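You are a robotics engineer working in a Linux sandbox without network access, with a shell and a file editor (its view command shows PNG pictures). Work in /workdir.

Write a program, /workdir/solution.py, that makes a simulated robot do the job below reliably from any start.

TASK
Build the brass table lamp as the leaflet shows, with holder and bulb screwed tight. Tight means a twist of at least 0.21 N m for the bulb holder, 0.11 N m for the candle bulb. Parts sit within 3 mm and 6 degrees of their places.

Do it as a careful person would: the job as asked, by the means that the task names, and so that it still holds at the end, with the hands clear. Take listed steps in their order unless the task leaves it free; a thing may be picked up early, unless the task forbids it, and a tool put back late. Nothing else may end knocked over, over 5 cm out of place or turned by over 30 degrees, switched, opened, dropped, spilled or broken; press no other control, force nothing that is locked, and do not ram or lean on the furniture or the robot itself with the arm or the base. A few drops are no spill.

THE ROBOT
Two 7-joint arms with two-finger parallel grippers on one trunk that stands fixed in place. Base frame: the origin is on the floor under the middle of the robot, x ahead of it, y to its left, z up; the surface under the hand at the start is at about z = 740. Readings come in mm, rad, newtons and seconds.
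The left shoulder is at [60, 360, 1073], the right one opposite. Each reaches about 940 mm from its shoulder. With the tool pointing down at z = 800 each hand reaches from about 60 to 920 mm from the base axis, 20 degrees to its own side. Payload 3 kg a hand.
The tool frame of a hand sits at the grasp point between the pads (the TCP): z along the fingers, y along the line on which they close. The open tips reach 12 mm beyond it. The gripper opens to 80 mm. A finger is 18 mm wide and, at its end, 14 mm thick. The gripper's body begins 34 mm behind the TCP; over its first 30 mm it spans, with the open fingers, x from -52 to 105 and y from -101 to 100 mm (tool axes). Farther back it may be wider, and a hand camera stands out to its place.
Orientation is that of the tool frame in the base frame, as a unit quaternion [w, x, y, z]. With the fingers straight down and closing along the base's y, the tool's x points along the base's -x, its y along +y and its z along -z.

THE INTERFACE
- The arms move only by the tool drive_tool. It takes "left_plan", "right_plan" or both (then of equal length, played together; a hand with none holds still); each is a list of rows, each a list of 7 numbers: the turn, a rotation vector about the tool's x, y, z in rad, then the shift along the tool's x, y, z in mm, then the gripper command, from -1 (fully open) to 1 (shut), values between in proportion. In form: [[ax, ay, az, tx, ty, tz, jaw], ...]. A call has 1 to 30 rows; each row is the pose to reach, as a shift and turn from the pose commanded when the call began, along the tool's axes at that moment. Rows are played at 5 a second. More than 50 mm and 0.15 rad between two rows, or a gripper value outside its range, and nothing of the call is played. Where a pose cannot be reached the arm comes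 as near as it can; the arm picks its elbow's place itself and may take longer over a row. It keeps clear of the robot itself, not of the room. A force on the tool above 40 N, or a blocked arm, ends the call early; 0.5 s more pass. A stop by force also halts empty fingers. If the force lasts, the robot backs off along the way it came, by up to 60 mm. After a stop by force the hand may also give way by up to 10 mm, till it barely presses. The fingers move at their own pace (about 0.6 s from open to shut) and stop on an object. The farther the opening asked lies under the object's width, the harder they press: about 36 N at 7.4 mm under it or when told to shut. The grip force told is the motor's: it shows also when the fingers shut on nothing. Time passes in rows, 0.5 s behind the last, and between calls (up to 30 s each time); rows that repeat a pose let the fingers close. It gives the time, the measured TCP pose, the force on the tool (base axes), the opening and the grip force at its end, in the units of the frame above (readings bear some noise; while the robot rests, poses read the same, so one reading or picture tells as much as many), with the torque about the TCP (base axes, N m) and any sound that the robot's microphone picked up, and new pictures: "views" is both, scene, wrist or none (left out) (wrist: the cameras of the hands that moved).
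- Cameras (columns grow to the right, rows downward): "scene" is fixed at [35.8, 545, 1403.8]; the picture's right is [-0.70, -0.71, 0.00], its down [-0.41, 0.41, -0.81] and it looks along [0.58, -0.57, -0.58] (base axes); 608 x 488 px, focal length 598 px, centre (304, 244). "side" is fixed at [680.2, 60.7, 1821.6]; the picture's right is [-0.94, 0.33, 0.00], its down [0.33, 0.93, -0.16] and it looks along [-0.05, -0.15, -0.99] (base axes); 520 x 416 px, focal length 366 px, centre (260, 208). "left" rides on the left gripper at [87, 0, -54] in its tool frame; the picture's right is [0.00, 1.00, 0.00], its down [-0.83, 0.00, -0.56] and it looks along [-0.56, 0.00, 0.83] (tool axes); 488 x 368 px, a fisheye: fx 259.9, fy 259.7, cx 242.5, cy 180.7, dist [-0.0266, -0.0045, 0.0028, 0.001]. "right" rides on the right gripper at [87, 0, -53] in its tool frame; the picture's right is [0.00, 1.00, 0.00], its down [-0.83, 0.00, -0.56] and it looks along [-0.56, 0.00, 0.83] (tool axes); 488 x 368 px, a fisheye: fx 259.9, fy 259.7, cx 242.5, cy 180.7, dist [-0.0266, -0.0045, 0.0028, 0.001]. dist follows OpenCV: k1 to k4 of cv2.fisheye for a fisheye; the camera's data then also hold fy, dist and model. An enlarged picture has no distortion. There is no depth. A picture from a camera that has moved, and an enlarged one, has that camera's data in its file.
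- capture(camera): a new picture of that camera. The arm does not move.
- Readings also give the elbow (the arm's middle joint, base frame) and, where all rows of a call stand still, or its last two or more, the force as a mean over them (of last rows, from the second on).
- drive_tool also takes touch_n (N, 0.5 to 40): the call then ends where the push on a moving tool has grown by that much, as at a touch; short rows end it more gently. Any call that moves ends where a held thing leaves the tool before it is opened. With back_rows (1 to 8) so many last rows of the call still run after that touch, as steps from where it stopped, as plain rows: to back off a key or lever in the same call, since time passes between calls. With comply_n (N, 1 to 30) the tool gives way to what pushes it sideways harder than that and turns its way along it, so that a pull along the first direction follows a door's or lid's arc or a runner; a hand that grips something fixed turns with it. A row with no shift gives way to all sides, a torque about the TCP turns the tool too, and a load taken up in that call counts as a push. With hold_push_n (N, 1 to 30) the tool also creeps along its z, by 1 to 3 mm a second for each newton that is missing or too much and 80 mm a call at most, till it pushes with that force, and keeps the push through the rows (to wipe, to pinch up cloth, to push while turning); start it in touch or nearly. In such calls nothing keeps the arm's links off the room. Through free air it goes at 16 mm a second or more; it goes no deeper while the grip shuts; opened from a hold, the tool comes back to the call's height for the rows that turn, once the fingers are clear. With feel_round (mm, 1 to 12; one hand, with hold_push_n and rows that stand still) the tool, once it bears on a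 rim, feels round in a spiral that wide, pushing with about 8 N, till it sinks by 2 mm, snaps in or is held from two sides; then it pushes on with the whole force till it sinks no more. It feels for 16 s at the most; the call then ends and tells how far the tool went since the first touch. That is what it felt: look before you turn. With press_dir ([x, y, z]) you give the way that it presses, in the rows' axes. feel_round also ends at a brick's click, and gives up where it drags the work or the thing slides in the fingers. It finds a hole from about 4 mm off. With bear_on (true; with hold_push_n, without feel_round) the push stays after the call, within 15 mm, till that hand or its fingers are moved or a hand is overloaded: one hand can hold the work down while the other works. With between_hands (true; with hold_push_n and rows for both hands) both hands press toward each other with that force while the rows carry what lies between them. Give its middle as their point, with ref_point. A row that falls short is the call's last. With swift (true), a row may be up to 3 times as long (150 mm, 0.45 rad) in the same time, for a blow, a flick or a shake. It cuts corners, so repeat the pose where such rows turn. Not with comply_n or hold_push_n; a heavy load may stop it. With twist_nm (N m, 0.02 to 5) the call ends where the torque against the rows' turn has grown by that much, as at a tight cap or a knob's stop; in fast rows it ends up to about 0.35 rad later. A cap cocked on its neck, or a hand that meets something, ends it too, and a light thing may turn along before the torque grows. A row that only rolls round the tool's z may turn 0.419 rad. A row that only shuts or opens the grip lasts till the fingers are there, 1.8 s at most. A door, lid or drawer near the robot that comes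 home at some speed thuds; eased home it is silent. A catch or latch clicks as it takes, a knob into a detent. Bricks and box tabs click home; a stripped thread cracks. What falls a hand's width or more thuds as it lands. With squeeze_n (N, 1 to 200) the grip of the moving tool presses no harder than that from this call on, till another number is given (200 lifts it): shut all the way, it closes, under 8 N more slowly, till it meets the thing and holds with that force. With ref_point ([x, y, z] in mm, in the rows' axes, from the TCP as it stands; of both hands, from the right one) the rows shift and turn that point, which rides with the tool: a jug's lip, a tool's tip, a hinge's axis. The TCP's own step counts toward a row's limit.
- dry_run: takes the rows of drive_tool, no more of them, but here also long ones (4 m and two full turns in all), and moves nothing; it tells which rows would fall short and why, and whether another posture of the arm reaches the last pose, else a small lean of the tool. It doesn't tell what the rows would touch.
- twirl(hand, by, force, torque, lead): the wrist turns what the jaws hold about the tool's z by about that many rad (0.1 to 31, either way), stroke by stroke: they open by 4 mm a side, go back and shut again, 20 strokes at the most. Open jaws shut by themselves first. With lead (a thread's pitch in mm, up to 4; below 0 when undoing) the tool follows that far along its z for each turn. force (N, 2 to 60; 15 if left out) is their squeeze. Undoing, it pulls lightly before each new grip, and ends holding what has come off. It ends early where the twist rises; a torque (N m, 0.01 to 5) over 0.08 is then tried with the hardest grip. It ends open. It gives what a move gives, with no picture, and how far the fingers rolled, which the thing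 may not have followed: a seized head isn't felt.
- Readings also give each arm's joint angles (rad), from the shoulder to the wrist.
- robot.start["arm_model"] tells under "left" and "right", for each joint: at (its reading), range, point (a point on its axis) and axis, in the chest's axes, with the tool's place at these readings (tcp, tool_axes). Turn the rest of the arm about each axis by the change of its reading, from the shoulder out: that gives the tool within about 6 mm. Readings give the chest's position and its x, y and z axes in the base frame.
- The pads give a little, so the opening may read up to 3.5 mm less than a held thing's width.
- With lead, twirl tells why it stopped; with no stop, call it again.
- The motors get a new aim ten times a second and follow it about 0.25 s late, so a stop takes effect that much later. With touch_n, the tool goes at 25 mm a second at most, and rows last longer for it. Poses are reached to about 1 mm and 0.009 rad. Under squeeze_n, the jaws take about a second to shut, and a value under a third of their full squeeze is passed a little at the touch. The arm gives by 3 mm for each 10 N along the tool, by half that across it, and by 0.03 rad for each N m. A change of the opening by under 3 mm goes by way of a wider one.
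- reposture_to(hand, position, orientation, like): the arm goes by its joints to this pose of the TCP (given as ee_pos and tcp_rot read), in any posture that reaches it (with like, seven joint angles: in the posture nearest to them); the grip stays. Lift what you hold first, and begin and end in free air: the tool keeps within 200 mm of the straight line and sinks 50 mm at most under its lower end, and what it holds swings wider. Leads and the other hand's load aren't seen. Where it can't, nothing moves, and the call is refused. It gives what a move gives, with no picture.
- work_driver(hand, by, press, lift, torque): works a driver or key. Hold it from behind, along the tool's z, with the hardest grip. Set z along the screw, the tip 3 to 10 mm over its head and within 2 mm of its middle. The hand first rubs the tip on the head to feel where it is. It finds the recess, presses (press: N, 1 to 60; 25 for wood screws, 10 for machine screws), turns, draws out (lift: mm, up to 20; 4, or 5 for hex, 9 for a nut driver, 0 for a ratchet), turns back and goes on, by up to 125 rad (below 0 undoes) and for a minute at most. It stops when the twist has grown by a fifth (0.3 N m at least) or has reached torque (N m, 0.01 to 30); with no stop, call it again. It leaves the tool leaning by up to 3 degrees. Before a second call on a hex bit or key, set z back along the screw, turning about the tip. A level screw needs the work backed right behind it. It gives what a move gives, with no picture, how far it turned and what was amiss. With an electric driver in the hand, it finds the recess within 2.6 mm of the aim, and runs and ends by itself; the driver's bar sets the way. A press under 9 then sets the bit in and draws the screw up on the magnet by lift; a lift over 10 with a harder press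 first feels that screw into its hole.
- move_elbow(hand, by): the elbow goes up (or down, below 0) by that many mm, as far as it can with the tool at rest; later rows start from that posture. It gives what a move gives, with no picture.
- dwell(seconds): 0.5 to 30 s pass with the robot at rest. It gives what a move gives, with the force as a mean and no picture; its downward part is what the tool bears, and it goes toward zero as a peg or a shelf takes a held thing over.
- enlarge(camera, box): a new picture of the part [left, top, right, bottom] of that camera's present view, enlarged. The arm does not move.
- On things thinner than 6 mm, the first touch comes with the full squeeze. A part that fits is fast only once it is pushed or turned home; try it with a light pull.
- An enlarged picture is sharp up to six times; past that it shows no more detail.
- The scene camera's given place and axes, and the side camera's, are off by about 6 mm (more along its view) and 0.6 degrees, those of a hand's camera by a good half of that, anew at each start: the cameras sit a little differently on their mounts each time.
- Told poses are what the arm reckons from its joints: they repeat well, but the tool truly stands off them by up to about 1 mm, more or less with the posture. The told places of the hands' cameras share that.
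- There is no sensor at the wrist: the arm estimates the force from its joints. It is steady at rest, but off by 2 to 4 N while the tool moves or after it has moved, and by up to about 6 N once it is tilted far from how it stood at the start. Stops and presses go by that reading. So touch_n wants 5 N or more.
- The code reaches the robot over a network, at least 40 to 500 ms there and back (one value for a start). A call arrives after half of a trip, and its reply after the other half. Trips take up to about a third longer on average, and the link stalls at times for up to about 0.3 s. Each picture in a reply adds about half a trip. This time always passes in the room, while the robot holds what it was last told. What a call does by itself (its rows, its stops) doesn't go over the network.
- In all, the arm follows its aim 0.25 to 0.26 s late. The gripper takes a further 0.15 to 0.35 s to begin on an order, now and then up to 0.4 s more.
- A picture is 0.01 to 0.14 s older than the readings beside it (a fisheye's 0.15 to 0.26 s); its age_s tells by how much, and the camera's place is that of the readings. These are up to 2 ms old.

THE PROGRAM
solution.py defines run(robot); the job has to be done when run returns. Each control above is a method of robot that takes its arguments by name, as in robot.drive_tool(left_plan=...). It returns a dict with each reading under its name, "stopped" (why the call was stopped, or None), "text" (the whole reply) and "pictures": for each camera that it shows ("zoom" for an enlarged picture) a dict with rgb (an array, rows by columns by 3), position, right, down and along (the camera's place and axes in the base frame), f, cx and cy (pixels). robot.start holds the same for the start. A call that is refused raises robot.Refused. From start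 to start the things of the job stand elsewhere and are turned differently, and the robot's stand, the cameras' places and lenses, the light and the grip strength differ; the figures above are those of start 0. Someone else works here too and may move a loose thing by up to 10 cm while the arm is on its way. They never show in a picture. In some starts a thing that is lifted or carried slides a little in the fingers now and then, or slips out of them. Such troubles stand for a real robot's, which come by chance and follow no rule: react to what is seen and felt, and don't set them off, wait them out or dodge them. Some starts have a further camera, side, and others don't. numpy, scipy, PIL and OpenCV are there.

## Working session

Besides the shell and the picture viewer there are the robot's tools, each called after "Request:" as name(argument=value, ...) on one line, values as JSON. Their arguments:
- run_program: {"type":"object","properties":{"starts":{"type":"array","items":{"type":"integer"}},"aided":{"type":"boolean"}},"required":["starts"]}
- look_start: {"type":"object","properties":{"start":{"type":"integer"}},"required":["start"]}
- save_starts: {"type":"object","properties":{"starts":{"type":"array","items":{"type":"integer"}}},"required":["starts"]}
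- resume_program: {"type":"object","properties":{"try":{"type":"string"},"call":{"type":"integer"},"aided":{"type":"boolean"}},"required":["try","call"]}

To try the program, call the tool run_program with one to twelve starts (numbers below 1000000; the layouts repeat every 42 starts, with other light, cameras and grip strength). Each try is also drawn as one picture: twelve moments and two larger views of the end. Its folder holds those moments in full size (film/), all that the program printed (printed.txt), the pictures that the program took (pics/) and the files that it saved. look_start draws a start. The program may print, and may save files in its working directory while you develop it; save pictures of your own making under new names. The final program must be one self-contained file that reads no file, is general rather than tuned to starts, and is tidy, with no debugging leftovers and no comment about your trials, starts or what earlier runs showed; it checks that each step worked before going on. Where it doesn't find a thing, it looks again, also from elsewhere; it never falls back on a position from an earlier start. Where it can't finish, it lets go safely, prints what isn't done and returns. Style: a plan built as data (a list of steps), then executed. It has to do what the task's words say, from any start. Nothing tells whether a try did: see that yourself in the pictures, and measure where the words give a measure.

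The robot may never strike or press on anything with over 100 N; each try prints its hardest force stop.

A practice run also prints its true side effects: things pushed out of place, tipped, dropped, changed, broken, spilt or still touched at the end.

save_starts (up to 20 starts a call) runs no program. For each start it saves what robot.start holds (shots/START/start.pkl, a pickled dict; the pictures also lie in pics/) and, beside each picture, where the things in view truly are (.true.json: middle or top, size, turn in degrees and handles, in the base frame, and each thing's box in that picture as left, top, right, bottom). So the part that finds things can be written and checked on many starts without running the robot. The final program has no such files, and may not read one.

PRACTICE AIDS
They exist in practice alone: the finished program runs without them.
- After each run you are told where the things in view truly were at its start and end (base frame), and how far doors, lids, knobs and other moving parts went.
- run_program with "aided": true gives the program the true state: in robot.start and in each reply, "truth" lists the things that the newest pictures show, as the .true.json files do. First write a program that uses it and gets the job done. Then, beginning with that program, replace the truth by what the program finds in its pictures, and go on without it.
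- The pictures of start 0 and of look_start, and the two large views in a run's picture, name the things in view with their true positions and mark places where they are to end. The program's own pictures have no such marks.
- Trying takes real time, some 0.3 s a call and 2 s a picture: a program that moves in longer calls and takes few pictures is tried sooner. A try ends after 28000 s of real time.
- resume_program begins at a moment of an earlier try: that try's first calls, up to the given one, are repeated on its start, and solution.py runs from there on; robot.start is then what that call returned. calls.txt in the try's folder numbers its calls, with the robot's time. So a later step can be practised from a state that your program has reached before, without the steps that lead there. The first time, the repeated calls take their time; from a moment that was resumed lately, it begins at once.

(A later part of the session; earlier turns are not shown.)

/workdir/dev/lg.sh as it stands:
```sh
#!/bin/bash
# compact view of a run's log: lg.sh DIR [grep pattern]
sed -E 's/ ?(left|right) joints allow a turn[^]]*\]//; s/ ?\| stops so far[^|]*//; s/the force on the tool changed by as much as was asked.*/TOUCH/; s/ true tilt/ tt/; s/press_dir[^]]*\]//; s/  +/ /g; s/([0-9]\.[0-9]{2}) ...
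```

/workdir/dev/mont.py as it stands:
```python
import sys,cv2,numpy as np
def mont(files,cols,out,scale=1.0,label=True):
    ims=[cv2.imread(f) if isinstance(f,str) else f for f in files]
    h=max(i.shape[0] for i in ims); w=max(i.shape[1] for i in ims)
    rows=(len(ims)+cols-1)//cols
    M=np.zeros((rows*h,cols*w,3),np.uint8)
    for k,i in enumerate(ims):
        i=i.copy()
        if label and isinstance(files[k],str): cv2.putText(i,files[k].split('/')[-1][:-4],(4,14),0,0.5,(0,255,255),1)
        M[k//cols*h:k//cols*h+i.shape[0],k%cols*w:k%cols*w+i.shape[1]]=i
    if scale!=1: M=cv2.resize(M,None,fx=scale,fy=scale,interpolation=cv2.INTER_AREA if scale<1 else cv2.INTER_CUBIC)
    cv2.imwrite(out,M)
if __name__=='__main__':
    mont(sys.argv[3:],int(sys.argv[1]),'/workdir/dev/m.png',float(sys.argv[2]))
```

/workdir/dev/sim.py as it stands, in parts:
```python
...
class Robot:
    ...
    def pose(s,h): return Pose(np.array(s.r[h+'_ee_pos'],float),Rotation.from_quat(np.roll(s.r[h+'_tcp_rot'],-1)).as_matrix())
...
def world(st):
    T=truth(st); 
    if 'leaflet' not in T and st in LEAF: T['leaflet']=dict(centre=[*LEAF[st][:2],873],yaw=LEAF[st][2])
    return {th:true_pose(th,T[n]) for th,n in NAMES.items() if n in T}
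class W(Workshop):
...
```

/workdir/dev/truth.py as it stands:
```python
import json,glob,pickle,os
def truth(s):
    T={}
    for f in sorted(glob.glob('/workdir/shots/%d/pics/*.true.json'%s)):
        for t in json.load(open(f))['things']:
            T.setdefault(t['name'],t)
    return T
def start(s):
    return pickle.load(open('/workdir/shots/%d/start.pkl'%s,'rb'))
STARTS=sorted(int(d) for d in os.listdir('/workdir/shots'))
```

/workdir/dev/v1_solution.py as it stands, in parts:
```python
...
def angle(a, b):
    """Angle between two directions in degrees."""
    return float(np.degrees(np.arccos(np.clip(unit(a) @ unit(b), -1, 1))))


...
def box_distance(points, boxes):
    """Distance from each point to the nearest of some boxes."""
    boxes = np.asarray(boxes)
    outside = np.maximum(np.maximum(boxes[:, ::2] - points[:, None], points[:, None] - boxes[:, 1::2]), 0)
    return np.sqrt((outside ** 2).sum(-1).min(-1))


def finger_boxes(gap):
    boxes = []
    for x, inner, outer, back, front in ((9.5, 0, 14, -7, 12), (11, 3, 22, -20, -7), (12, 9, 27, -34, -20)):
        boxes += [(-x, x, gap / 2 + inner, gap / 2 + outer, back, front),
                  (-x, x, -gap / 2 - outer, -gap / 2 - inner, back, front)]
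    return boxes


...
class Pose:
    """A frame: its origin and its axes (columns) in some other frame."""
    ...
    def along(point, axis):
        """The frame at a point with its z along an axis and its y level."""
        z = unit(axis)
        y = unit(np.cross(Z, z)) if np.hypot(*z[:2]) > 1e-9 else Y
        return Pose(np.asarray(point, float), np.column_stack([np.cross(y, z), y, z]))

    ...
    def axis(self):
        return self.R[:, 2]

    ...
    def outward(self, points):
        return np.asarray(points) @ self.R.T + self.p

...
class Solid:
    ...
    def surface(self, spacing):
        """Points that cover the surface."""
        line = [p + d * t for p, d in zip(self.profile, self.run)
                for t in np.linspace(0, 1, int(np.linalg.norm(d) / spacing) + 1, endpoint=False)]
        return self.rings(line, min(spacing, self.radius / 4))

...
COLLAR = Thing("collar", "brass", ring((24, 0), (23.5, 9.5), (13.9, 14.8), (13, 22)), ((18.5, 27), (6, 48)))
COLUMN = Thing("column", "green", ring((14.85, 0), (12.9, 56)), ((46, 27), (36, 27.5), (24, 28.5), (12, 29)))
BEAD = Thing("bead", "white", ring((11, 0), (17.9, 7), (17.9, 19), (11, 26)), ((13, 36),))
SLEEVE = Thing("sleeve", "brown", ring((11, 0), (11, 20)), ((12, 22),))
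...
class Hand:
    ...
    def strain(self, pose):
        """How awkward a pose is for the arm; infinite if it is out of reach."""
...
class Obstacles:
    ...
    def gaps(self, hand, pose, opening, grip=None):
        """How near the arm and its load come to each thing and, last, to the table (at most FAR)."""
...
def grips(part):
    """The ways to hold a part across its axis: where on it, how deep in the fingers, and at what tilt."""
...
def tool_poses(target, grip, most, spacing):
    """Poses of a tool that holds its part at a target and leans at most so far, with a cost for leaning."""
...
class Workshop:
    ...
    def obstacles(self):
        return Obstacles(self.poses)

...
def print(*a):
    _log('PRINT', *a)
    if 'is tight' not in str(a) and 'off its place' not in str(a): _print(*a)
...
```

```bash
cd /workdir/dev/src; cat 60_work.py 70_run.py; cat ../debug.py
```

```text
# --------------------------------------------------------------------------- the work

@dataclass(frozen=True)
class Thread:
    lead: float             # mm a turn
    play: float             # how far above its seat the part stands before it is turned
    tight: float            # the twist that the task asks for, N m
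    nudge: float            # degrees by which it is tightened between two readings


@dataclass(frozen=True)
class Step:
    title: str
    action: object
    part: Thing = None
    seat: float = 0.0       # height of the part's lower end over the table, in the finished lamp
    thread: Thread = None


class Workshop:
    """The two hands, what is known of the worktop, and the things that can be done there."""

    def __init__(self, robot):
        self.link = Link(robot)
        self.hands = [Hand(self.link, "left", 1), Hand(self.link, "right", -1)]
        self.poses = {}         # where each thing is that is known and not in a hand
        self.lamp = [FOOT]      # what the lamp consists of so far
        self.shunned = []       # tool poses in which the present part could not be taken

    # Getting about

    def obstacles(self):
        return Obstacles(self.poses)

    def go(self, hand, goal):
        for other in self.hands:
            if other is not hand:
                self.park(other)
        hand.travel(self.obstacles().route(hand, goal))

    def park(self, hand):
        if np.linalg.norm(hand.pose.p - hand.rest.p) > 10:
            hand.travel(self.obstacles().route(hand, hand.rest))

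    def nearest_hand(self, point):
        return min(self.hands, key=lambda hand: np.linalg.norm(point - hand.shoulder))

    def laden_hand(self):
        return next((hand for hand in self.hands if hand.grip), None)

    # Looking

    def screens(self, thing, hand=None):
        """The solids that may hide a thing."""
        solids = [(other.shape, pose) for other, pose in self.poses.items()
                  if other is not thing and isinstance(other.shape, Solid)
                  and np.linalg.norm((pose.p - self.poses[thing].p)[:2]) < 200]
        return solids + ([(hand.grip.part.shape, hand.pose * hand.grip.held)] if hand and hand.grip else [])

    def choose_view(self, hand, thing, options):
        """The best of some tool poses from which to look at a thing, or None."""
        obstacles, lens = self.obstacles(), hand.view(hand.lens)
        points = self.poses[thing].outward(thing.shape.corners)
        screens = [] if thing is FOOT else self.screens(thing)

        def extra(pose):
            if np.isinf(hand.strain(pose)) or obstacles.gaps(hand, pose, hand.gap, hand.grip).min() < 12:
                return np.inf
            lens.tool = pose
            seen = lens.sees(points, lens.project(points))
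            for solid, place in screens + ([(hand.grip.part.shape, pose * hand.grip.held)] if hand.grip else []):
                seen &= ~solid.hides(place.inward(points), place.inward(lens.camera.p))
            return hand.strain(pose) + 20 * (1 - seen.mean()) ** 2

        return first_in_reach(cheapest(options, extra), lambda pose: hand.can_pass([pose]))

    def look_round(self, hand, thing, sides, point=None):
        """Bring the hand's camera to look at a thing from some sides in turn, pausing at each."""
        point = self.poses[thing].outward(thing.shape.middle) if point is None else point
        if hand.yaw(hand.pose) > hand.easy_yaw(point):
            sides = sides[::-1]
        for side in sides:
            yaws = [(abs(off) / 30, side + off) for off in (-30, -15, 0, 15, 30)]
            pose = self.choose_view(hand, thing, viewpoints(hand, point, yaws))
            if pose:
                self.go(hand, pose)
                yield

    def outline(self, *things):
        return np.vstack([self.poses[thing].outward(thing.shape.corners) for thing in things])

    def survey(self):
        """Wide pictures of the whole worktop."""
        views = []
        for hand in sorted(self.hands, key=lambda hand: -np.linalg.norm(hand.pose.p - hand.rest.p)):
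            for x, y, pitch in SURVEY:
                R = pointing(0, turn(Y * np.radians(pitch)) @ -Z)
                self.go(hand, Pose([x, y * hand.side, 1140] - R @ hand.camera.mount.p, R))
                views.append(hand.wide_view())
            if hand.camera.grey is None:
                hand.camera.grey = table_grey(views[-len(SURVEY):])
        return views

    def search(self, views, thing, near=None):
        """Where wide views show a thing, best first, leaving out places that others are known to take."""
        def allowed(points):
            room = np.ones(points.shape[:-1], bool)
            for other, pose in self.poses.items():
                if other is LEAFLET and thing is not LEAFLET:
                    x, y, _ = np.moveaxis(pose.inward(points), -1, 0)
                    room &= (x < 0) | (np.abs(y) > 215 + 0.5 * x)
                elif other is not thing and isinstance(other.shape, Solid) and isinstance(thing.shape, Solid):
                    room &= np.linalg.norm((points - pose.outward(other.shape.middle))[..., :2], axis=-1) > other.shape.radius
            return room if near is None else room & (np.linalg.norm((points - near)[..., :2], axis=-1) < 140)

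        fits = [fit for fit in sightings(views, thing, allowed) if allowed(fit.pose.outward(thing.shape.middle))]
        if isinstance(thing.shape, Sheet):
            fits = [Fit(fit_pose(views, thing.shape, fit.pose, COARSE, standing(TABLE)).pose, fit.score) for fit in fits[:1]]
        return [fit for fit in fits if fit.score > 0.1]

    def note(self, thing, pose):
        """Record where a thing is; what is mounted on the foot goes with it."""
        if thing is FOOT:
            pose = Pose.along([*pose.p[:2], TABLE], Z)
            for part in self.lamp[1:]:
                self.poses[part] = self.poses[part].shifted(pose.p - self.poses[FOOT].p)
        self.poses[thing] = pose

    def find_missing(self, views, things):
        for thing in things:
            if thing not in self.poses:
                for fit in self.search(views, thing)[:1]:
                    self.note(thing, fit.pose)

    def recheck(self, views, things):
        """Follow those things that wide views no longer show where they were."""
        for thing in things:
            pose = self.poses[thing]
            middle = pose.outward(thing.shape.middle)[None]
            if sum(view.sees(middle, view.project(middle))[0] for view in views) >= min(len(views), 2):
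                score = match_outline(views, thing, [pose], 5)[0].score
                for fit in self.search(views, thing, middle[0])[:1] if score < 0.3 else []:
                    if fit.score > score + 0.15:
                        self.note(thing, fit.pose)

    def unmounted(self, but=None):
        return [thing for thing in self.poses if thing is not but and thing not in self.lamp[1:]]

    def confirm(self, part, pose):
        """Look closely at a place where a part may be. Tell whether it is there, and note how it lies."""
        self.poses[part] = pose
        place = pose.outward(part.shape.middle)
        hand, close, wide = self.nearest_hand(place), [], []
        bounds = place + np.linalg.norm([part.shape.radius, part.shape.middle[2]]) * np.vstack([np.eye(3), -np.eye(3)])
        for _ in self.look_round(hand, part, (-85, 0, 85)):
            close.append(hand.close_view(bounds, 15))
            wide.append(hand.wide_view())
        fit = identify(close, part, place, self.screens(part)) if close else Fit(pose, 0)
        if fit.score < RECOGNISED:
            del self.poses[part]
        else:
            self.poses[part] = fit.pose
            self.recheck(wide, [thing for thing in self.unmounted(but=part)
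                                if np.linalg.norm(self.poses[thing].outward(thing.shape.middle) - place) < 330])
        return part in self.poses

    def locate(self, part):
        """Find out exactly where a loose part is: where it was last seen, or else anywhere."""
        if part in self.poses and self.confirm(part, self.poses[part]):
            return
        views = self.survey()
        self.recheck(views, self.unmounted())
        if not any(self.confirm(part, fit.pose) for fit in self.search(views, part)):
            raise Trouble(f"the {part.name} is not to be seen")

    def calibrate(self, hand):
        """Find the camera's true place on the hand from how it sees the foot from several sides."""
        views = [hand.close_view(self.outline(FOOT), 15) for _ in self.look_round(hand, FOOT, (-110, -55, 0, 55, 110))]
        fits = []
        for view in views:
            fit = fit_pose([view], FOOT.shape, self.poses[FOOT], (8, 6, 4, 3, 2, 1.5, 1, 1), standing(TABLE, 0.1))
            fits.append(fit_pose([view], FOOT.shape, fit.pose, FINE[2:], free))
        good = [(view, fit.pose) for view, fit in zip(views, fits) if fit.score > 0.3]
        if len(good) < 3:
            raise Trouble("the foot is not to be seen")
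        hand.camera.mount = fit_mount(*zip(*good))
        self.note(FOOT, fit_pose(views, FOOT.shape, self.poses[FOOT], (8, 6) + ROUGH + FINE, standing(TABLE)).pose)

    def get_bearings(self, step):
        """Set up the cameras and find out where everything is."""
        self.poses.clear()
        self.find_missing(self.survey(), (LEAFLET, FOOT))
        if FOOT not in self.poses:
            raise Trouble("the foot is not to be seen")
        for hand in self.hands[::-1]:
            self.calibrate(hand)
        views = self.survey()
        self.poses.pop(LEAFLET, None)
        self.find_missing(views, (LEAFLET, PARTS_BOARD, PEG_BOARD, *PARTS))

    # Taking parts and putting them down

    def take(self, part, goals):
        """Pick up a part whose pose is known, in a grip that suits the first possible of some goals."""
        obstacles, pose = self.obstacles(), self.poses[part]
        picks = (choose_pick(self.hands, part, pose, goal, obstacles, self.shunned) for goal in goals)
        hand, grip, tool = next(filter(None, picks), (None,) * 3)
        if not hand:
            return None
        hand.open(grip.opening)
        self.go(hand, tool.shifted(28 * Z))
        view = hand.close_view(self.outline(part), 10)
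        fit = fit_pose([view], part.shape, pose, ROUGH + FINE, keeping(pose), self.screens(part))
        if fit.score < 0.2 or np.linalg.norm(fit.pose.p - pose.p) > 5:
            raise Trouble(f"the {part.name} is not where it was")
        tool = tool.shifted((fit.pose.p - pose.p) * [1, 1, 0])
        hand.move(tool.shifted(24 * Z))
        self.shunned.append(tool)
        if hand.sink(tool) > 2:
            raise Trouble(f"the fingers met something beside the {part.name}")
        hand.settle(tool)
        del self.poses[part]
        hand.shut(grip, part.squeeze)
        hand.move(hand.pose.shifted(25 * Z), 10)
        self.shunned.clear()
        return hand

    def make_room(self, part):
        """Move aside the nearest loose part, which keeps the fingers from this one."""
        tree = cKDTree(self.poses[part].outward(part.shape.skin))
        loose = [other for other in self.unmounted(but=part) if other.holds]
        for other in sorted(loose, key=lambda other: tree.query(self.outline(other))[0].min())[:2]:
            self.locate(other)
            hand = self.take(other, table_goals(other, self.obstacles(), self.poses[other].p))
            if hand:
                return self.put_down(hand)
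        raise Trouble(f"there is no way to take the {part.name}")

    def measure_grip(self, hand):
        """See how the part really sits in the fingers."""
        part, tool = hand.grip.part, hand.pose
        expected = tool * hand.grip.held
        fit = fit_held([hand.close_view(expected.outward(part.shape.corners), 8)], part.shape, expected, tool)
        if fit.score > 0.2:
            hand.grip = replace(hand.grip, held=tool.inverse() * fit.pose)

    def choose_placing(self, hand, goal):
        ranked = goal.placings(hand, hand.grip, self.obstacles())
        return first_in_reach(ranked, lambda pose: hand.can_pass(goal.stations(hand.grip, pose)))

    def let_go(self, hand):
        """Open the fingers and rise clear of the part."""
        part = hand.grip.part
        self.poses[part] = hand.pose * hand.grip.held
        hand.open(hand.grip.opening)
        hand.move(hand.pose.shifted(40 * Z), 12)

    def put_down(self, hand):
        """Put the held part on a free place of the table."""
        for goal in table_goals(hand.grip.part, self.obstacles(), hand.pose.p):
            pose = self.choose_placing(hand, goal)
            if pose:
                target = pose * hand.grip.held
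                self.go(hand, pose.shifted(goal.hover * Z))
                self.measure_grip(hand)
                pose = hand.holding_at(target)
                hand.move(pose.shifted(10 * Z))
                if hand.sink(pose.shifted(-3 * Z)) > 9:
                    raise Trouble(f"the {hand.grip.part.name} met something above the table")
                return self.let_go(hand)
        raise Trouble(f"there is no place to put the {hand.grip.part.name} down")

    # Mounting parts

    def seat(self, step):
        return self.poses[FOOT].shifted(step.seat * Z)

    def lamp_goal(self, step):
        top = self.outline(*self.lamp)[:, 2].max()
        return Goal([(0, self.seat(step))], top + 20 - TABLE - step.seat, 3.5 if step.thread else 95,
                    ROD_TOP - step.seat if step.part in RINGS else 0, tuple(self.lamp))

    def fetch(self, step):
        """Get the step's part into a hand that can mount it as it holds it."""
        part = step.part
        for _ in range(8):
            hand, goal = self.laden_hand(), self.lamp_goal(step)
            if not hand:
                self.locate(part)
                goals = [self.lamp_goal(step), *table_goals(part, self.obstacles(), self.poses[part].p)]
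                if not self.take(part, goals):
                    self.make_room(part)
            elif hand.grip.part is part and self.choose_placing(hand, goal) and (hand.grip.axial or not step.thread):
                return hand
            else:
                self.put_down(hand)
        raise Trouble(f"no grip on the {part.name} suits")

    def measure_foot(self, hand, hover):
        """See exactly where the foot is, from as near to the hovering pose as its load allows."""
        aside = unit(np.cross(Z, hover.R[:, 0] + hover.axis))
        options = [(abs(shift) / 60, hover.shifted(shift * aside)) for shift in (0, -100, 100, -160, 160)]
        options += viewpoints(hand, self.poses[FOOT].p + 50 * Z, [(2, yaw) for yaw in range(-90, 91, 45)])
        self.go(hand, self.choose_view(hand, FOOT, options) or hover)
        view = hand.close_view(self.outline(FOOT), 10)
        fit = fit_pose([view], FOOT.shape, self.poses[FOOT], (8, 6) + ROUGH + FINE, standing(TABLE), self.screens(FOOT, hand))
        if fit.score < 0.3:
            self.recheck(self.survey(), self.unmounted())
            raise Trouble("the foot is not where it was")
        self.note(FOOT, fit.pose)

    def lower_onto_lamp(self, step):
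        """Bring the step's part over the lamp and lower it as far as it goes. Give the hand that holds it."""
        hand = self.fetch(step)
        goal, foot = self.lamp_goal(step), self.poses[FOOT].p
        hover = goal.stations(hand.grip, self.choose_placing(hand, goal))[0]
        self.measure_foot(hand, hover)
        self.go(hand, hover.shifted(self.poses[FOOT].p - foot))
        self.measure_grip(hand)
        if step.thread and not hand.grip.axial:
            raise Trouble(f"the {step.part.name} sits askew in the fingers")
        seated = hand.holding_at(self.seat(step))
        rise = step.thread.play if step.thread else goal.rise(hand.grip)
        end = seated.shifted((rise if rise and not step.thread else rise - 3) * Z)
        hand.settle(seated.shifted((goal.hover - 14) * Z))
        hand.sink(end)
        if hand.pose.p[2] > seated.p[2] + rise + 2.5:
            hand.feel_in()
            hand.sink(Pose(np.r_[hand.pose.p[:2], end.p[2]], hand.pose.R))
        if hand.pose.p[2] > seated.p[2] + rise + 2.5:
            raise Trouble(f"the {step.part.name} does not go down into place")
        return hand

    def inspect(self, step):
        """Check in pictures that the step's part sits in its place."""
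        part = step.part
        self.poses[part] = self.seat(step)
        hand = max(self.hands, key=lambda hand: np.linalg.norm(hand.pose.p - hand.rest.p))
        point = self.poses[FOOT].p + 0.6 * (step.seat + part.shape.height) * Z
        views = [hand.close_view(self.outline(FOOT, part), 8) for _ in self.look_round(hand, part, (-45, 45), point)]
        foot = fit_pose(views, FOOT.shape, self.poses[FOOT], ROUGH + FINE, standing(TABLE), self.screens(FOOT))
        self.note(FOOT, foot.pose)
        fit = fit_pose(views, part.shape, self.seat(step), ROUGH + FINE, free, self.screens(part))
        off, lean = np.linalg.norm(fit.pose.p - self.seat(step).p), angle(fit.pose.axis, Z)
        print(f"The {part.name} is {off:.1f} mm and {lean:.1f} degrees off its place.", fit.score, foot.score, fit.pose.p - self.seat(step).p)
        self.poses[part] = self.seat(step)
        self.lamp.append(part)

    def put_on(self, step):
        self.let_go(self.lower_onto_lamp(step))
        self.inspect(step)

    def screw_in(self, step):
        hand = self.lower_onto_lamp(step)
        grip, thread = hand.grip, step.thread
        for by in (30, 10):
            if hand.twirl(by, thread.lead, thread.tight + 0.04):
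                break
        twist = hand.tighten(grip, thread.nudge, thread.tight + 0.06)
        print(f"The {step.part.name} is tight at {twist:.2f} N m.")
        self.let_go(hand)
        self.inspect(step)

    def clear_away(self, step):
        for hand in self.hands:
            self.park(hand)

    # Carrying out the plan

    def back_off(self):
        """After a trouble, raise the hands clear of the things."""
        for hand in self.hands:
            if hand.pose.p[2] < 1000:
                hand.follow(hand.way(hand.pose, hand.pose.shifted(max(900 - hand.pose.p[2], 30) * Z), 20))

    def do(self, step):
        """Carry out a step, trying again after a trouble. Tell whether it is done."""
        for attempt in range(6):
            try:
                if attempt:
                    self.back_off()
                step.action(self, step)
                return True
            except Trouble as trouble:
                print(f"{step.title}: {trouble}.")
        return False


PLAN = [
    Step("Find the foot and the parts", Workshop.get_bearings),
    Step("Slide the collar onto the rod", Workshop.put_on, COLLAR, 24),
    Step("Slide the column on, narrow end up", Workshop.put_on, COLUMN, 46),
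    Step("Slide the bead on", Workshop.put_on, BEAD, 102),
    Step("Slide the sleeve on", Workshop.put_on, SLEEVE, 128),
    Step("Slide the cup on, open side up", Workshop.put_on, CUP, 148),
    Step("Screw the bulb holder tight", Workshop.screw_in, HOLDER, 152, Thread(1.25, 4.7, 0.21, 2.0)),
    Step("Screw the bulb tight", Workshop.screw_in, BULB, 176, Thread(2.9, 11.0, 0.11, 1.0)),
    Step("Stand the chimney in the cup", Workshop.put_on, CHIMNEY, 152),
    Step("Set the shade on the chimney", Workshop.put_on, SHADE, 194),
    Step("Take the hands away", Workshop.clear_away),
]


def run(robot):
    workshop = Workshop(robot)
    for number, step in enumerate(PLAN):
        if not workshop.do(step):
            print("Not done: " + "; ".join(left.title for left in PLAN[number:]) + ".")
            return
    print("The lamp is built.")


# ================= development logging (not part of the final program)
import pickle, time, traceback, functools
np.set_printoptions(precision=1, suppress=True, linewidth=200)
_D = dict(n=0, t=0, truth={}, cases=[], depth=0, log=None, ctx=[])
_NAMES = {'foot': 'lamp foot', 'collar': 'lamp collar', 'column': 'fluted column', 'bead': 'china bead', 'sleeve': 'wooden sleeve', 'cup': 'brass cup', 'bulb': 'candle bulb', 'chimney': 'glass chimney', 'shade': 'pleated shade'}
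_ALL = (FOOT, LEAFLET, PARTS_BOARD, PEG_BOARD) + PARTS
def _log(*a):
    if _D['log'] is None: _D['log'] = open('log.txt', 'w')
    _D['log'].write('%4d %6.1f ' % (_D['n'], _D['t']) + ' '.join(str(x) for x in a) + '\n'); _D['log'].flush()
_print = print
def print(*a):
    _log('PRINT', *a)
    if 'is tight' not in str(a) and 'off its place' not in str(a): _print(*a)
def _tr(thing): return _D['truth'].get(_NAMES.get(thing.name, thing.name))
def _cmp(thing, pose):
    t = _tr(thing); m = pose.outward(thing.shape.middle)
    s = '%s at %s tilt %.1f' % (thing.name, m, angle(pose.axis, Z))
    return s + (' | err %s true tilt %s' % (m - t['centre'], t['tilt']) if t else '')
_call = Link.call
def call(self, control, **a):
    r = _call(self, control, **a)
    _D['n'] += 1; _D['t'] = r.get('time_s', _D['t'])
    for t in r.get('truth', []) or []: _D['truth'][t['name']] = t
    extra = ' | '.join(l for l in r['text'].split('\n') if l and not l.startswith(('left_', 'right_', 'chest', 'time_s')))
    if control in ('drive_tool', 'twirl') and (extra or control == 'twirl' or 'hold_push_n' in a or 'squeeze_n' in a):
        h = a.get('hand') or ('left' if 'left_plan' in a else 'right')
        _log('  ', control, {k: v for k, v in a.items() if not k.endswith('plan') and k != 'views'}, r[h + '_ee_pos'], 'F', r[h + '_ft_force'], 'gap', r[h + '_finger_gap'], extra[:260])
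    if control == 'dry_run' and 'every row' not in extra: _log('   dry', extra[:120])
    return r
Link.call = call
_view = Hand.view
def view(self, picture):
    v = _view(self, picture)
    v.meta = dict(n=_D['n'], hand=self.name, pic={k: x for k, x in picture.items() if k != 'rgb'}, tool=(v.tool.p, v.tool.R), gap=v.gap, zoom='dist' not in picture)
    return v
Hand.view = view
def _pack(x):
    if isinstance(x, View): return ('View', dict(x.meta, mount=(x.source.mount.p, x.source.mount.R), grey=x.source.grey))
    if isinstance(x, Pose): return ('Pose', (x.p, x.R))
    if isinstance(x, Fit): return ('Fit', (x.pose.p, x.pose.R, x.score))
    if isinstance(x, Thing): return ('Thing', x.name)
    if isinstance(x, (Solid, Sheet)): return ('Shape', next(t.name for t in _ALL if t.shape is x))
    if isinstance(x, (list, tuple)): return ('List', [_pack(y) for y in x])
    return ('Raw', None if callable(x) else x)
def _spy(name):
    f = globals()[name]
    def g(*a):
        _D['depth'] += 1; t0 = time.process_time()
        try: r = f(*a)
        finally: _D['depth'] -= 1
        if _D['depth'] == 0:
            th = a[1] if isinstance(a[1], Thing) else next(t for t in _ALL if t.shape is a[1])
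            _D['cases'].append(dict(kind=name, ctx=list(_D['ctx']), n=_D['n'], thing=th.name, args=_pack(a), result=_pack(r), truth=_tr(th)))
            best = r if isinstance(r, Fit) else (r[0] if r else None)
            if name != 'match_outline' or best.score < 0.3:
                _log('  ', name, '%.1fs' % (time.process_time() - t0), *(['score %.2f' % best.score, _cmp(th, best.pose)] if best else [th.name, 'none']))
        return r
    globals()[name] = g
for _n in ('identify', 'fit_pose', 'sightings', 'match_outline', 'fit_held') + tuple(n for n in ('fit_mounted',) if n in globals()): _spy(_n)
def _trace(cls, name, after=None):
    f = getattr(cls, name)
    def g(self, *a, **k):
        _log(name, *[getattr(x, 'name', getattr(x, 'title', '')) for x in a]); _D['ctx'].append(name)
        try: r = f(self, *a, **k)
        finally: _D['ctx'].pop()
        if after: after(self, r, *a)
        return r
    setattr(cls, name, g)
def _held(self, r, hand):
    _log('   held', hand.grip.held.outward(hand.grip.part.shape.middle), 'axis deg', np.degrees(hand.grip.held.axis[:2]), 'gap', hand.gap, 'j', np.degrees(hand.reading('joint angles')).round())
for _n in ('do', 'survey', 'calibrate', 'confirm', 'take', 'make_room', 'put_down', 'measure_foot', 'inspect', 'back_off', 'let_go', 'recheck'): _trace(Workshop, _n)
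_trace(Workshop, 'measure_grip', _held)
_trace(Hand, 'sink', lambda s, r, g: _log('   sunk', s.pose.p, 'short %.1f' % r, 'F', s.reading('ft_force')))
_nudge = Hand.nudge
def nudge(self, d):
    r = _nudge(self, d); _log('   nudge', r, self.gap); return r
Hand.nudge = nudge
_choose = choose_pick
def choose_pick(hands, part, pose, goal, obstacles, shunned):
    t0 = time.process_time(); r = _choose(hands, part, pose, goal, obstacles, shunned)
    if r:
        h, g, tool = r
        _log('   pick %.1fs' % (time.process_time() - t0), h.name, tool.p, 'yaw %.0f lean %.0f' % (h.yaw(tool), angle(tool.axis, -Z)), 'held', g.held.outward(part.shape.middle), np.degrees(g.held.axis[:2]), 'open', g.opening, 'gaps', np.sort(obstacles.gaps(h, tool, g.opening))[:3])
    else: _log('   pick none %.1fs' % (time.process_time() - t0))
    return r
_run = run
def run(robot):
    for t in robot.start.get('truth', []) or []: _D['truth'][t['name']] = t
    try: _run(robot)
    except Exception:
        _log(traceback.format_exc()); _print('CRASH', traceback.format_exc()[-150:])
    finally:
        _log('end cpu %.0f' % time.process_time()); pickle.dump(_D['cases'], open('cases.pkl', 'wb'))
```

View /workdir/start0/pics/000_scene.png

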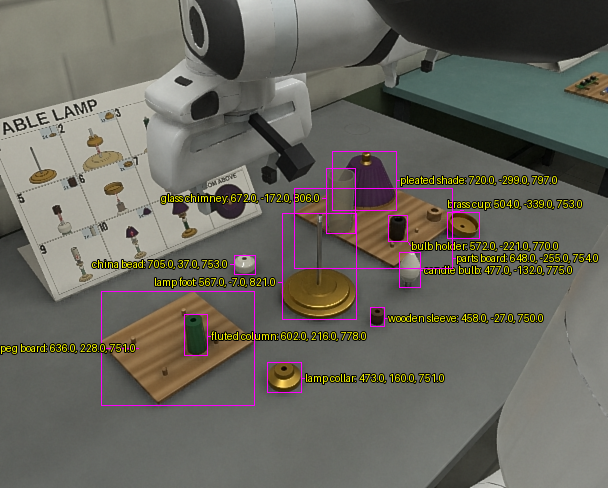

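```bash
cd /workdir/dev; tail -20 sim.out | sed 's/collar.l10.f10 //; s/\[160\] sim.*//' | cut -c1-200; cat fake.py; cat dv.py
```

```text
22 column bead sleeve cup holder bulb himney>2/l10/f100 down(397,-17,l10) himney/l40/f50 [226] shade 
23 column bead sleeve cup holder bulb himney shade 
24 column/l20/f20 bead sleeve cup holder bulb himney shade 
25 column>2/l18/f110/8s down(393,113,l18) column/l32/f60 [64] bead sleeve cup holder bulb himney shade 
26 column bead sleeve cup holder bulb himney shade 
27 column bead sleeve cup holder bulb himney shade 
28 column bead sleeve (2 views) cup/l10/f10 holder bulb himney shade 
29 column bead sleeve cup holder bulb himney shade 
30 column bead/l10/f10 sleeve cup holder bulb himney shade 
31 column/l10/f10 bead sleeve/l20/f70 [39] cup holder bulb himney shade 
32 column bead sleeve cup holder>1/l30/f30/18s down(381,-1,l30) holder bulb himney shade 
33 column/l10/f10 bead sleeve cup holder bulb himney shade 
34 column bead sleeve cup holder bulb himney shade 
35 column bead sleeve cup holder bulb himney shade/l10/f10/g3 
36 column bead sleeve cup holder>1/l10/f10/7s down(660,-20,l10) holder bulb himney/l28/f70 [119] shade 
37 column/l10/f10 bead sleeve cup holder bulb himney shade 
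38 column bead sleeve cup holder bulb himney shade 
39 column bead sleeve cup/l10/f10 holder bulb himney/l20/f20 [100] shade 
40 column/l32/f60 [74] bead sleeve cup holder bulb himney shade 
41 column/l32/f60 [100] bead sleeve cup/l10/f10 holder bulb himney/l30/f30 [160] shade/l10/f10/g3 
# offline check of the planner on the true layouts (no pictures, no dry_run)
from dv import *
NAMES={FOOT:'lamp foot',COLLAR:'lamp collar',COLUMN:'fluted column',BEAD:'china bead',SLEEVE:'wooden sleeve',CUP:'brass cup',HOLDER:'bulb holder',BULB:'candle bulb',CHIMNEY:'glass chimney',SHADE:'pleated shade',LEAFLET:'leaflet',PARTS_BOARD:'parts board',PEG_BOARD:'peg board'}
def true_pose(th,t):
    c=np.array(t['centre'],float)
    if isinstance(th.shape,Sheet):
        R=turn(Z*np.radians(t['yaw']+90)); return Pose(np.r_[(c-R@th.shape.middle)[:2],TABLE],R)
    if th is FOOT: return Pose.along([*c[:2],TABLE],Z)
    a=turn(heading(t['yaw'])*np.radians(t['tilt']))@Z if t['tilt']>45 else Z
    if t['tilt']>45: return th.shape.resting(a,c,TABLE if c[2]-th.shape.radius<745 else TABLE+10)
    return Pose.along(c-a*th.shape.height/2+(3*Z if t['tilt'] else 0),a)
# dev helpers: load the program's source and saved views
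import glob,json,sys,os,time
sys.path.insert(0,'/workdir/dev')
exec(''.join(open(f).read() for f in sorted(glob.glob('/workdir/dev/src/*.py'))))
from truth import truth,start
from mont import mont
np.set_printoptions(precision=2,suppress=True,linewidth=170)
def _q(q): return Rotation.from_quat([q[1],q[2],q[3],q[0]]).as_matrix()
import functools
@functools.cache
def told_mount(st,h):
    S=start(st); d=S['pictures'][h]
    return Pose(np.array(S[h+'_ee_pos']),_q(S[h+'_tcp_rot'])).inverse()*Pose(np.array(d['position']),Rotation.from_matrix(np.array([d['right'],d['down'],d['along']]).T).as_matrix())
def loadview(path,hand=None,mount=None):
    d=json.load(open(path+'.json')); d['rgb']=cv2.imread(path+'.png')[:,:,::-1].copy(); s=d['state']
    if hand is None: hand=min(('left','right'),key=lambda h:abs(np.linalg.norm(np.array(s[h+'_ee_pos'])-d['position'])-102))
    tool=Pose(np.array(s[hand+'_ee_pos']),_q(s[hand+'_tcp_rot']))
    cam=Pose(np.array(d['position']),Rotation.from_matrix(np.array([d['right'],d['down'],d['along']]).T).as_matrix())
    told=told_mount(int(path.split('_start')[1].split('/')[0]),hand)
    v=View(d,Camera(told) if mount is None else mount[hand],tool,s[hand+'_finger_gap']); v.hand=hand; v.state=s
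    return v
def draw(view,items,k=1,box=None):
    im=cv2.resize(view.rgb[:,:,::-1],None,fx=k,fy=k,interpolation=cv2.INTER_CUBIC)
    for shape,pose in items:
        p,t=shape.edges(pose.inward(view.camera.p)); p=pose.outward(p); uv=view.project(p); ok=view.sees(p,uv)
        for q,o in zip(uv,ok):
            if abs(q).max()<1e4: cv2.circle(im,(int((q[0]*k-.5)*16),int((q[1]*k-.5)*16)),14,(0,0,255) if o else (255,128,0),-1,cv2.LINE_AA,4)
    return im
import pickle
def mounts(s):
    M=pickle.load(open('/workdir/dev/mounts.pkl','rb')); return {h:Camera(Pose(*M[s,h]) if (s,h) in M else told_mount(s,h)) for h in('left','right')}
def crop(view,im,shape,pose,k=1,size=400,pad=1.25):
    uv=view.project(pose.outward(shape.corners))*k; c=(uv.max(0)+uv.min(0))/2; w=(uv.max(0)-uv.min(0)).max()*pad
    A=np.array([[size/w,0,size/2-c[0]*size/w],[0,size/w,size/2-c[1]*size/w]]); return cv2.warpAffine(im,A,(size,size),flags=cv2.INTER_CUBIC)

def robust(match, reach):
    return np.sqrt(match.weights / (1 + (match.misses / (0.6 * reach)) ** 2))
SURV={int(d.split('start')[1]):d for d in sorted(glob.glob('/workdir/runs/01[34]_start*'))}
def survey_views(s,pre='s'):
    M=mounts(s); vs=[loadview('%s/%s%d_%s'%(SURV[s],pre,i,h),h,M) for i in range(4) for h in('left','right')]
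    for h in M: M[h].grey=table_grey([v for v in vs if v.hand==h])
    return vs
```

```bash
cd /workdir/dev; export OMP_NUM_THREADS=1; cat > t20.py <<'E'
from fake import *
for g in grips(COLLAR):
    if angle(g.held.axis,-Z)<25 and g.opening-g.width>10: print(g.width,g.held.p,np.degrees(g.held.axis[0]).round(),g.cost, box_distance(g.held.outward(COLLAR.shape.surface(2)),finger_boxes(g.width+3)).min())
T=truth(9)
for n,t in T.items(): print(n,t['centre'],t['tilt'],t['yaw'])
E
python3 t20.py; ls /workdir/shots/9/pics
```

```text
27 [-3.21  0.   27.22] 10.0 1.7 0.7609932778279005
27 [ 0.   0.  27.5] 0.0 1.0 1.303840481040529
27 [ 3.21  0.   27.22] -10.0 1.7 0.7609932778279005
48 [-2.05  0.    8.64] 20.0 1.6111111111111112 1.5
48 [-1.04  0.    8.91] 10.0 1.6111111111111112 1.5
48 [0. 0. 9.] 0.0 0.9111111111111112 1.5
48 [1.04 0.   8.91] -10.0 1.6111111111111112 1.5
48 [2.05 0.   8.64] -20.0 1.6111111111111112 1.5
48 [-2.05  0.   11.64] 20.0 1.9444444444444444 1.5
48 [-1.04  0.   11.91] 10.0 1.9444444444444444 1.5
48 [ 0.  0. 12.] 0.0 1.2444444444444445 1.5
48 [ 1.04  0.   11.91] -10.0 1.9444444444444444 1.5
48 [ 2.05  0.   11.64] -20.0 1.9444444444444444 1.5
48 [-2.05  0.   14.64] 20.0 2.5 1.690994801858607
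48 [-1.04  0.   14.91] 10.0 2.5 1.7052197332986765
48 [ 0.  0. 15.] 0.0 1.8 1.7052197332986765
48 [ 1.04  0.   14.91] -10.0 2.5 1.7052197332986765
48 [ 2.05  0.   14.64] -20.0 2.5 1.690994801858607
lamp foot [609.0, -80.0, 821.0] 0 -22.0
lamp collar [759.0, -4.0, 751.0] 0 -44.0
fluted column [656.0, 265.0, 768.0] 0 -82.0
china bead [470.0, 222.0, 753.0] 0 -41.0
wooden sleeve [693.0, 58.0, 750.0] 90 -101.0
brass cup [373.0, -165.0, 747.0] 0 -21.0
glass chimney [355.0, -263.0, 796.0] 0 114.0
pleated shade [672.0, -505.0, 793.0] 6 -154.0
bulb holder [516.0, -201.0, 760.0] 0 1.0
candle bulb [717.0, -290.0, 785.0] 0 -71.0
peg board [600.0, 100.0, 751.0] 0 -90.0
parts board [666.0, -360.0, 754.0] 0 -89.0
000_left.json
000_left.png
000_left.true.json
000_right.json
000_right.png
000_right.true.json
000_scene.json
000_scene.png
000_scene.true.json
000_side.json
000_side.png
000_side.true.json
```

```bash
cd /workdir/dev; export OMP_NUM_THREADS=1; cat > t21.py <<'E'
from sim import *
R=Robot(9); w=W(R); w.poses=world(9)
for p in (COLLAR,COLUMN,BEAD): w.poses.pop(p)
ob=w.obstacles(); pose=w.poses[SLEEVE]; print(pose.p,pose.axis, [t.name for t in ob.things])
res=[]
for g in grips(SLEEVE):
  for c,tool in tool_poses(Pose.along(pose.p,pose.axis),g,60,10):
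    gp=ob.gaps(w.hands[0],tool,g.opening)
    res.append((gp.min(),ob.things[gp.argmin()].name if gp.argmin()<len(ob.things) else 'table',angle(tool.axis,-Z),tool.p,g.held.p,g.opening,w.hands[0].strain(tool)))
res.sort(key=lambda r:-r[0])
for r in res[:8]: print(r)
E
python3 t21.py
```

```text
[702.82  56.09 751.  ] [-0.98  0.19  0.  ] ['foot', 'sleeve', 'cup', 'bulb holder', 'bulb', 'chimney', 'shade', 'leaflet', 'parts board', 'peg board']
(np.float64(2.370566502594425), 'peg board', 40.00000000000002, array([696.72,  57.28, 757.89]), array([-9.19,  0.  ,  1.29]), 30, inf)
(np.float64(1.7942149613101037), 'table', 50.0, array([697.8 ,  57.07, 756.79]), array([-7.71,  0.  , -0.19]), 36, inf)
(np.float64(1.7942149613101037), 'table', 50.0, array([697.8 ,  57.07, 756.79]), array([-7.71,  0.  , -0.19]), 30, inf)
(np.float64(1.6390775600302492), 'peg board', 40.00000000000002, array([696.72,  57.28, 757.89]), array([-9.19,  0.  ,  1.29]), 36, inf)
(np.float64(1.5169185215986705), 'peg board', 9.999999999999975, array([691.33,  59.92, 759.86]), array([-12.,   0.,   9.]), 36, np.float64(0.06330237841461923))
(np.float64(1.5169185215986705), 'peg board', 9.999999999999975, array([691.33,  59.92, 759.86]), array([12.,  0.,  9.]), 36, np.float64(1.0218683561953827))
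(np.float64(1.4477077433995866), 'peg board', 29.999999999999993, array([695.45,  57.52, 758.79]), array([-10.39,   0.  ,   3.  ]), 30, inf)
(np.float64(1.4477077433995866), 'peg board', 29.999999999999993, array([695.45,  57.52, 758.79]), array([10.39,  0.  ,  3.  ]), 30, inf)
```

View /workdir/shots/9/pics/000_scene.png

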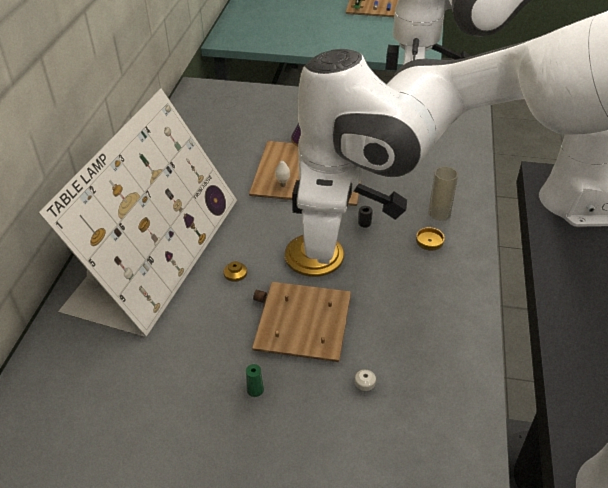

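```bash
cd /workdir; ls runs | tail -3; dev/lg.sh runs/018_start1 'twirl' 420; grep -n "twirl" runs/018_start1/calls.txt | cut -c1-200; grep -h "twirl" runs/0{09,10,11,12}*/printed.txt | cut -c1-260 | head -12
```

```text
017_start1
017_start3
018_start1
 316 628.3 twirl {'hand': 'right', 'by': 30, 'force': 15, 'lead': 1.25, 'torque': 0.25} [506.7, 2.7, 925.6] F [-0.9, 0.1, 1.0] gap 44.9 stops so far: 1, the hardest at 40 N | fingers rolled: 18.15 | strokes: 7
 317 680.0 twirl {'hand': 'right', 'by': 10, 'force': 15, 'lead': 1.25, 'torque': 0.25} [506.6, 3.9, 924.1] F [-0.7, 0.9, 1.4] gap 44.5 stops so far: 1, the hardest at 40 N | fingers rolled: 7.24 | strokes: 5 | stopped: the twist at the wrist rose to the torque asked for
 382 854.7 twirl {'hand': 'right', 'by': 30, 'force': 15, 'lead': 2.9, 'torque': 0.15} [506.3, 3.9, 959.8] F [-0.1, -0.1, 0.4] gap 48.7 stops so far: 1, the hardest at 40 N | fingers rolled: 18.15 | strokes: 7
 383 879.8 twirl {'hand': 'right', 'by': 10, 'force': 15, 'lead': 2.9, 'torque': 0.15} [506.6, 3.8, 959.7] F [-1.5, 1.4, 1.1] gap 48.7 stops so far: 1, the hardest at 40 N | fingers rolled: 0.38 | strokes: 2 | stopped: the twist at the wrist rose to the torque asked for
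316:316 628.3 s twirl
317:317 680.0 s twirl
382:382 854.7 s twirl
383:383 879.8 s twirl
twirl t 335.5 [507.1, 3.2, 927.1] F [-0.6, -0.5, 2.0] T [0.03, -0.07, 0.07] gap 44.5 0.0 j7 1.089 stopped: the twist at the wrist rose to the torque asked for fingers rolled: 13.439 | strokes: 7 | stopped: the twist at the wrist rose to the torque asked for
```

```bash
cd /workdir; grep -E "nudge|twirl|sunk" runs/018_start1/log.txt | sed -E 's/joints allow.*\]//' | tail -62 | awk '{ if ($3=="nudge") printf "%s/%s ", $4, $5; else print "\n" substr($0,1,120)}'; grep -h -i -E "twist|stroke" runs/0{09,10,11,12}*/printed.txt | cut -c1-330 | sort | uniq -c | sort -rn | head -12
```

```text
  99  179.9    sunk [706.2 241.  766.8] short 0.5 F [ 0.9 -1.5  1.7]

 111  201.0    sunk [506.3   6.  867.5] short 0.1 F [-1.   0.7 -1.3]

 137  245.0    sunk [685.2 162.2 788.3] short -0.3 F [-0.2 -0.4 -1. ]

 149  266.1    sunk [506.    3.4 869. ] short -0.4 F [-0.1  0.9  0.5]

 175  310.1    sunk [564.  393.5 759.3] short 0.6 F [ 0.1 -0.7  0. ]

 188  329.9    sunk [506.6   2.2 917.4] short 47.9 F [ 0.5  0.8 -2. ]

 190  343.9    sunk [505.    3.1 868.6] short -0.9 F [ 0.9 -1.  -1.8]

 216  386.7    sunk [592.1 317.4 756.9] short -0.5 F [ 0.2  1.1 -1.4]

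 229  407.6    sunk [506.2   2.1 885.4] short 2.2 F [ 2.1 -0.4  1.2]

 257  458.8    sunk [ 397.3 -182.5  757.9] short 0.6 F [-1.4 -0.1  1.7]

 274  484.4    sunk [507.3   4.5 905.4] short 2.5 F [0.7 1.7 0.6]

 300  529.3    sunk [ 619.9 -165.1  782.1] short -0.5 F [-1.2  0.   1.1]

 313  548.2    sunk [507.1   4.1 932.3] short 6.2 F [-1.6 -0.4  0.5]

 315  559.2    sunk [506.5   2.9 929.1] short 3.0 F [-2.5  0.3 -0.1]

 316  628.3    twirl {'hand': 'right', 'by': 30, 'force': 15, 'lead': 1.25, 'torque': 0.25} [506.7, 2.7, 925.6] F [-0.9,

 317  680.0    twirl {'hand': 'right', 'by': 10, 'force': 15, 'lead': 1.25, 'torque': 0.25} [506.6, 3.9, 924.1] F [-0.7,
-0.02/44.5 -0.04/44.5 -0.03/44.5 -0.09/44.5 -0.13/44.5 -0.1/44.5 -0.13/44.5 -0.15/44.5 -0.14/44.5 -0.09/44.5 0.33/29.0 0.37/29.0 0.43/29.0 0.52/29.0 0.62/29.0 0.58/29.0 
 361  752.5    sunk [ 475.3 -363.5  780.6] short -0.1 F [-0.4  0.9  2.1]

 381  783.4    sunk [506.7   3.4 965.5] short 0.1 F [-0.6 -0.6  1.4]

 382  854.7    twirl {'hand': 'right', 'by': 30, 'force': 15, 'lead': 2.9, 'torque': 0.15} [506.3, 3.9, 959.8] F [-0.1, 

 383  879.8    twirl {'hand': 'right', 'by': 10, 'force': 15, 'lead': 2.9, 'torque': 0.15} [506.6, 3.8, 959.7] F [-1.5, 
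0.11/48.7 0.09/48.7 0.04/48.7 0.01/48.7 0.0/48.7 0.0/48.7 0.02/48.7 -0.01/48.7 0.0/48.7 0.0/48.7 0.16/31.3 0.17/31.3 0.22/31.3 0.15/31.3 0.16/31.3 0.14/31.3 0.21/31.3 0.13/31.3 0.45/31.3 
 430  961.3    sunk [681.9 -49.5 840.8] short 0.4 F [-2.5  1.3  2. ]

 443  984.5    sunk [506.6   4.2 992.3] short 2.3 F [-1.1  0.7  1.6]

 469 1029.5    sunk [ 607.3 -282.6  839.5] short 0.2 F [-0.2  0.2  0.9]

 485 1058.8    sunk [ 507.3    3.2 1023.4] short 2.1 F [-0.4  0.1  1.2]
      1 twirl t 335.5 [507.1, 3.2, 927.1] F [-0.6, -0.5, 2.0] T [0.03, -0.07, 0.07] gap 44.5 0.0 j7 1.089 stopped: the twist at the wrist rose to the torque asked for fingers rolled: 13.439 | strokes: 7 | stopped: the twist at the wrist rose to the torque asked for
      1 strokes: 7
      1 stopped: the twist at the wrist rose to the torque asked for
      1 0.4 foot 22 rel -44 z [892.0, 932.0] -> foot 20 rel -133 z [892.0, 932.0] 486.3 fingers rolled: 4.992 | strokes: 3
      1 0.35 foot 24 rel -40 z [892.0, 932.0] -> foot 22 rel -135 z [892.0, 932.0] 458.9 fingers rolled: 4.311 | strokes: 4 | stopped: the twist at the wrist rose to the torque asked for
      1 0.3 foot 32 rel -36 z [892.0, 932.0] -> foot 24 rel -132 z [892.0, 932.0] 395.3 fingers rolled: 4.992 | strokes: 3
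      1 0.3 foot 24 rel -43 z [892.0, 932.0] -> foot 24 rel -129 z [892.0, 932.0] 424.6 fingers rolled: 1.1 | strokes: 4 | stopped: the twist at the wrist rose to the torque asked for
      1 0.25 foot 32 rel -35 z [892.0, 932.0] -> foot 32 rel -128 z [892.0, 932.0] 367.4 fingers rolled: 1.501 | strokes: 4 | stopped: the twist at the wrist rose to the torque asked for
      1  t 608.9 [505.8, 3.0, 962.6] F [-0.2, 1.3, 1.5] T [-0.23, -0.08, -0.04] gap 48.3 0.1 j7 0.539 stopped: the twist at the wrist rose to the torque asked for fingers rolled: 12.776 | strokes: 6 | stopped: the twist at the wrist rose to the torque asked for
      1  t 542.0 [506.9, 3.5, 968.5] F [1.0, -0.1, -0.1] T [-0.13, -0.02, -0.05] gap 49.4 0.0 j7 0.771 stopped: None fingers rolled: 6.283 | strokes: 3
```

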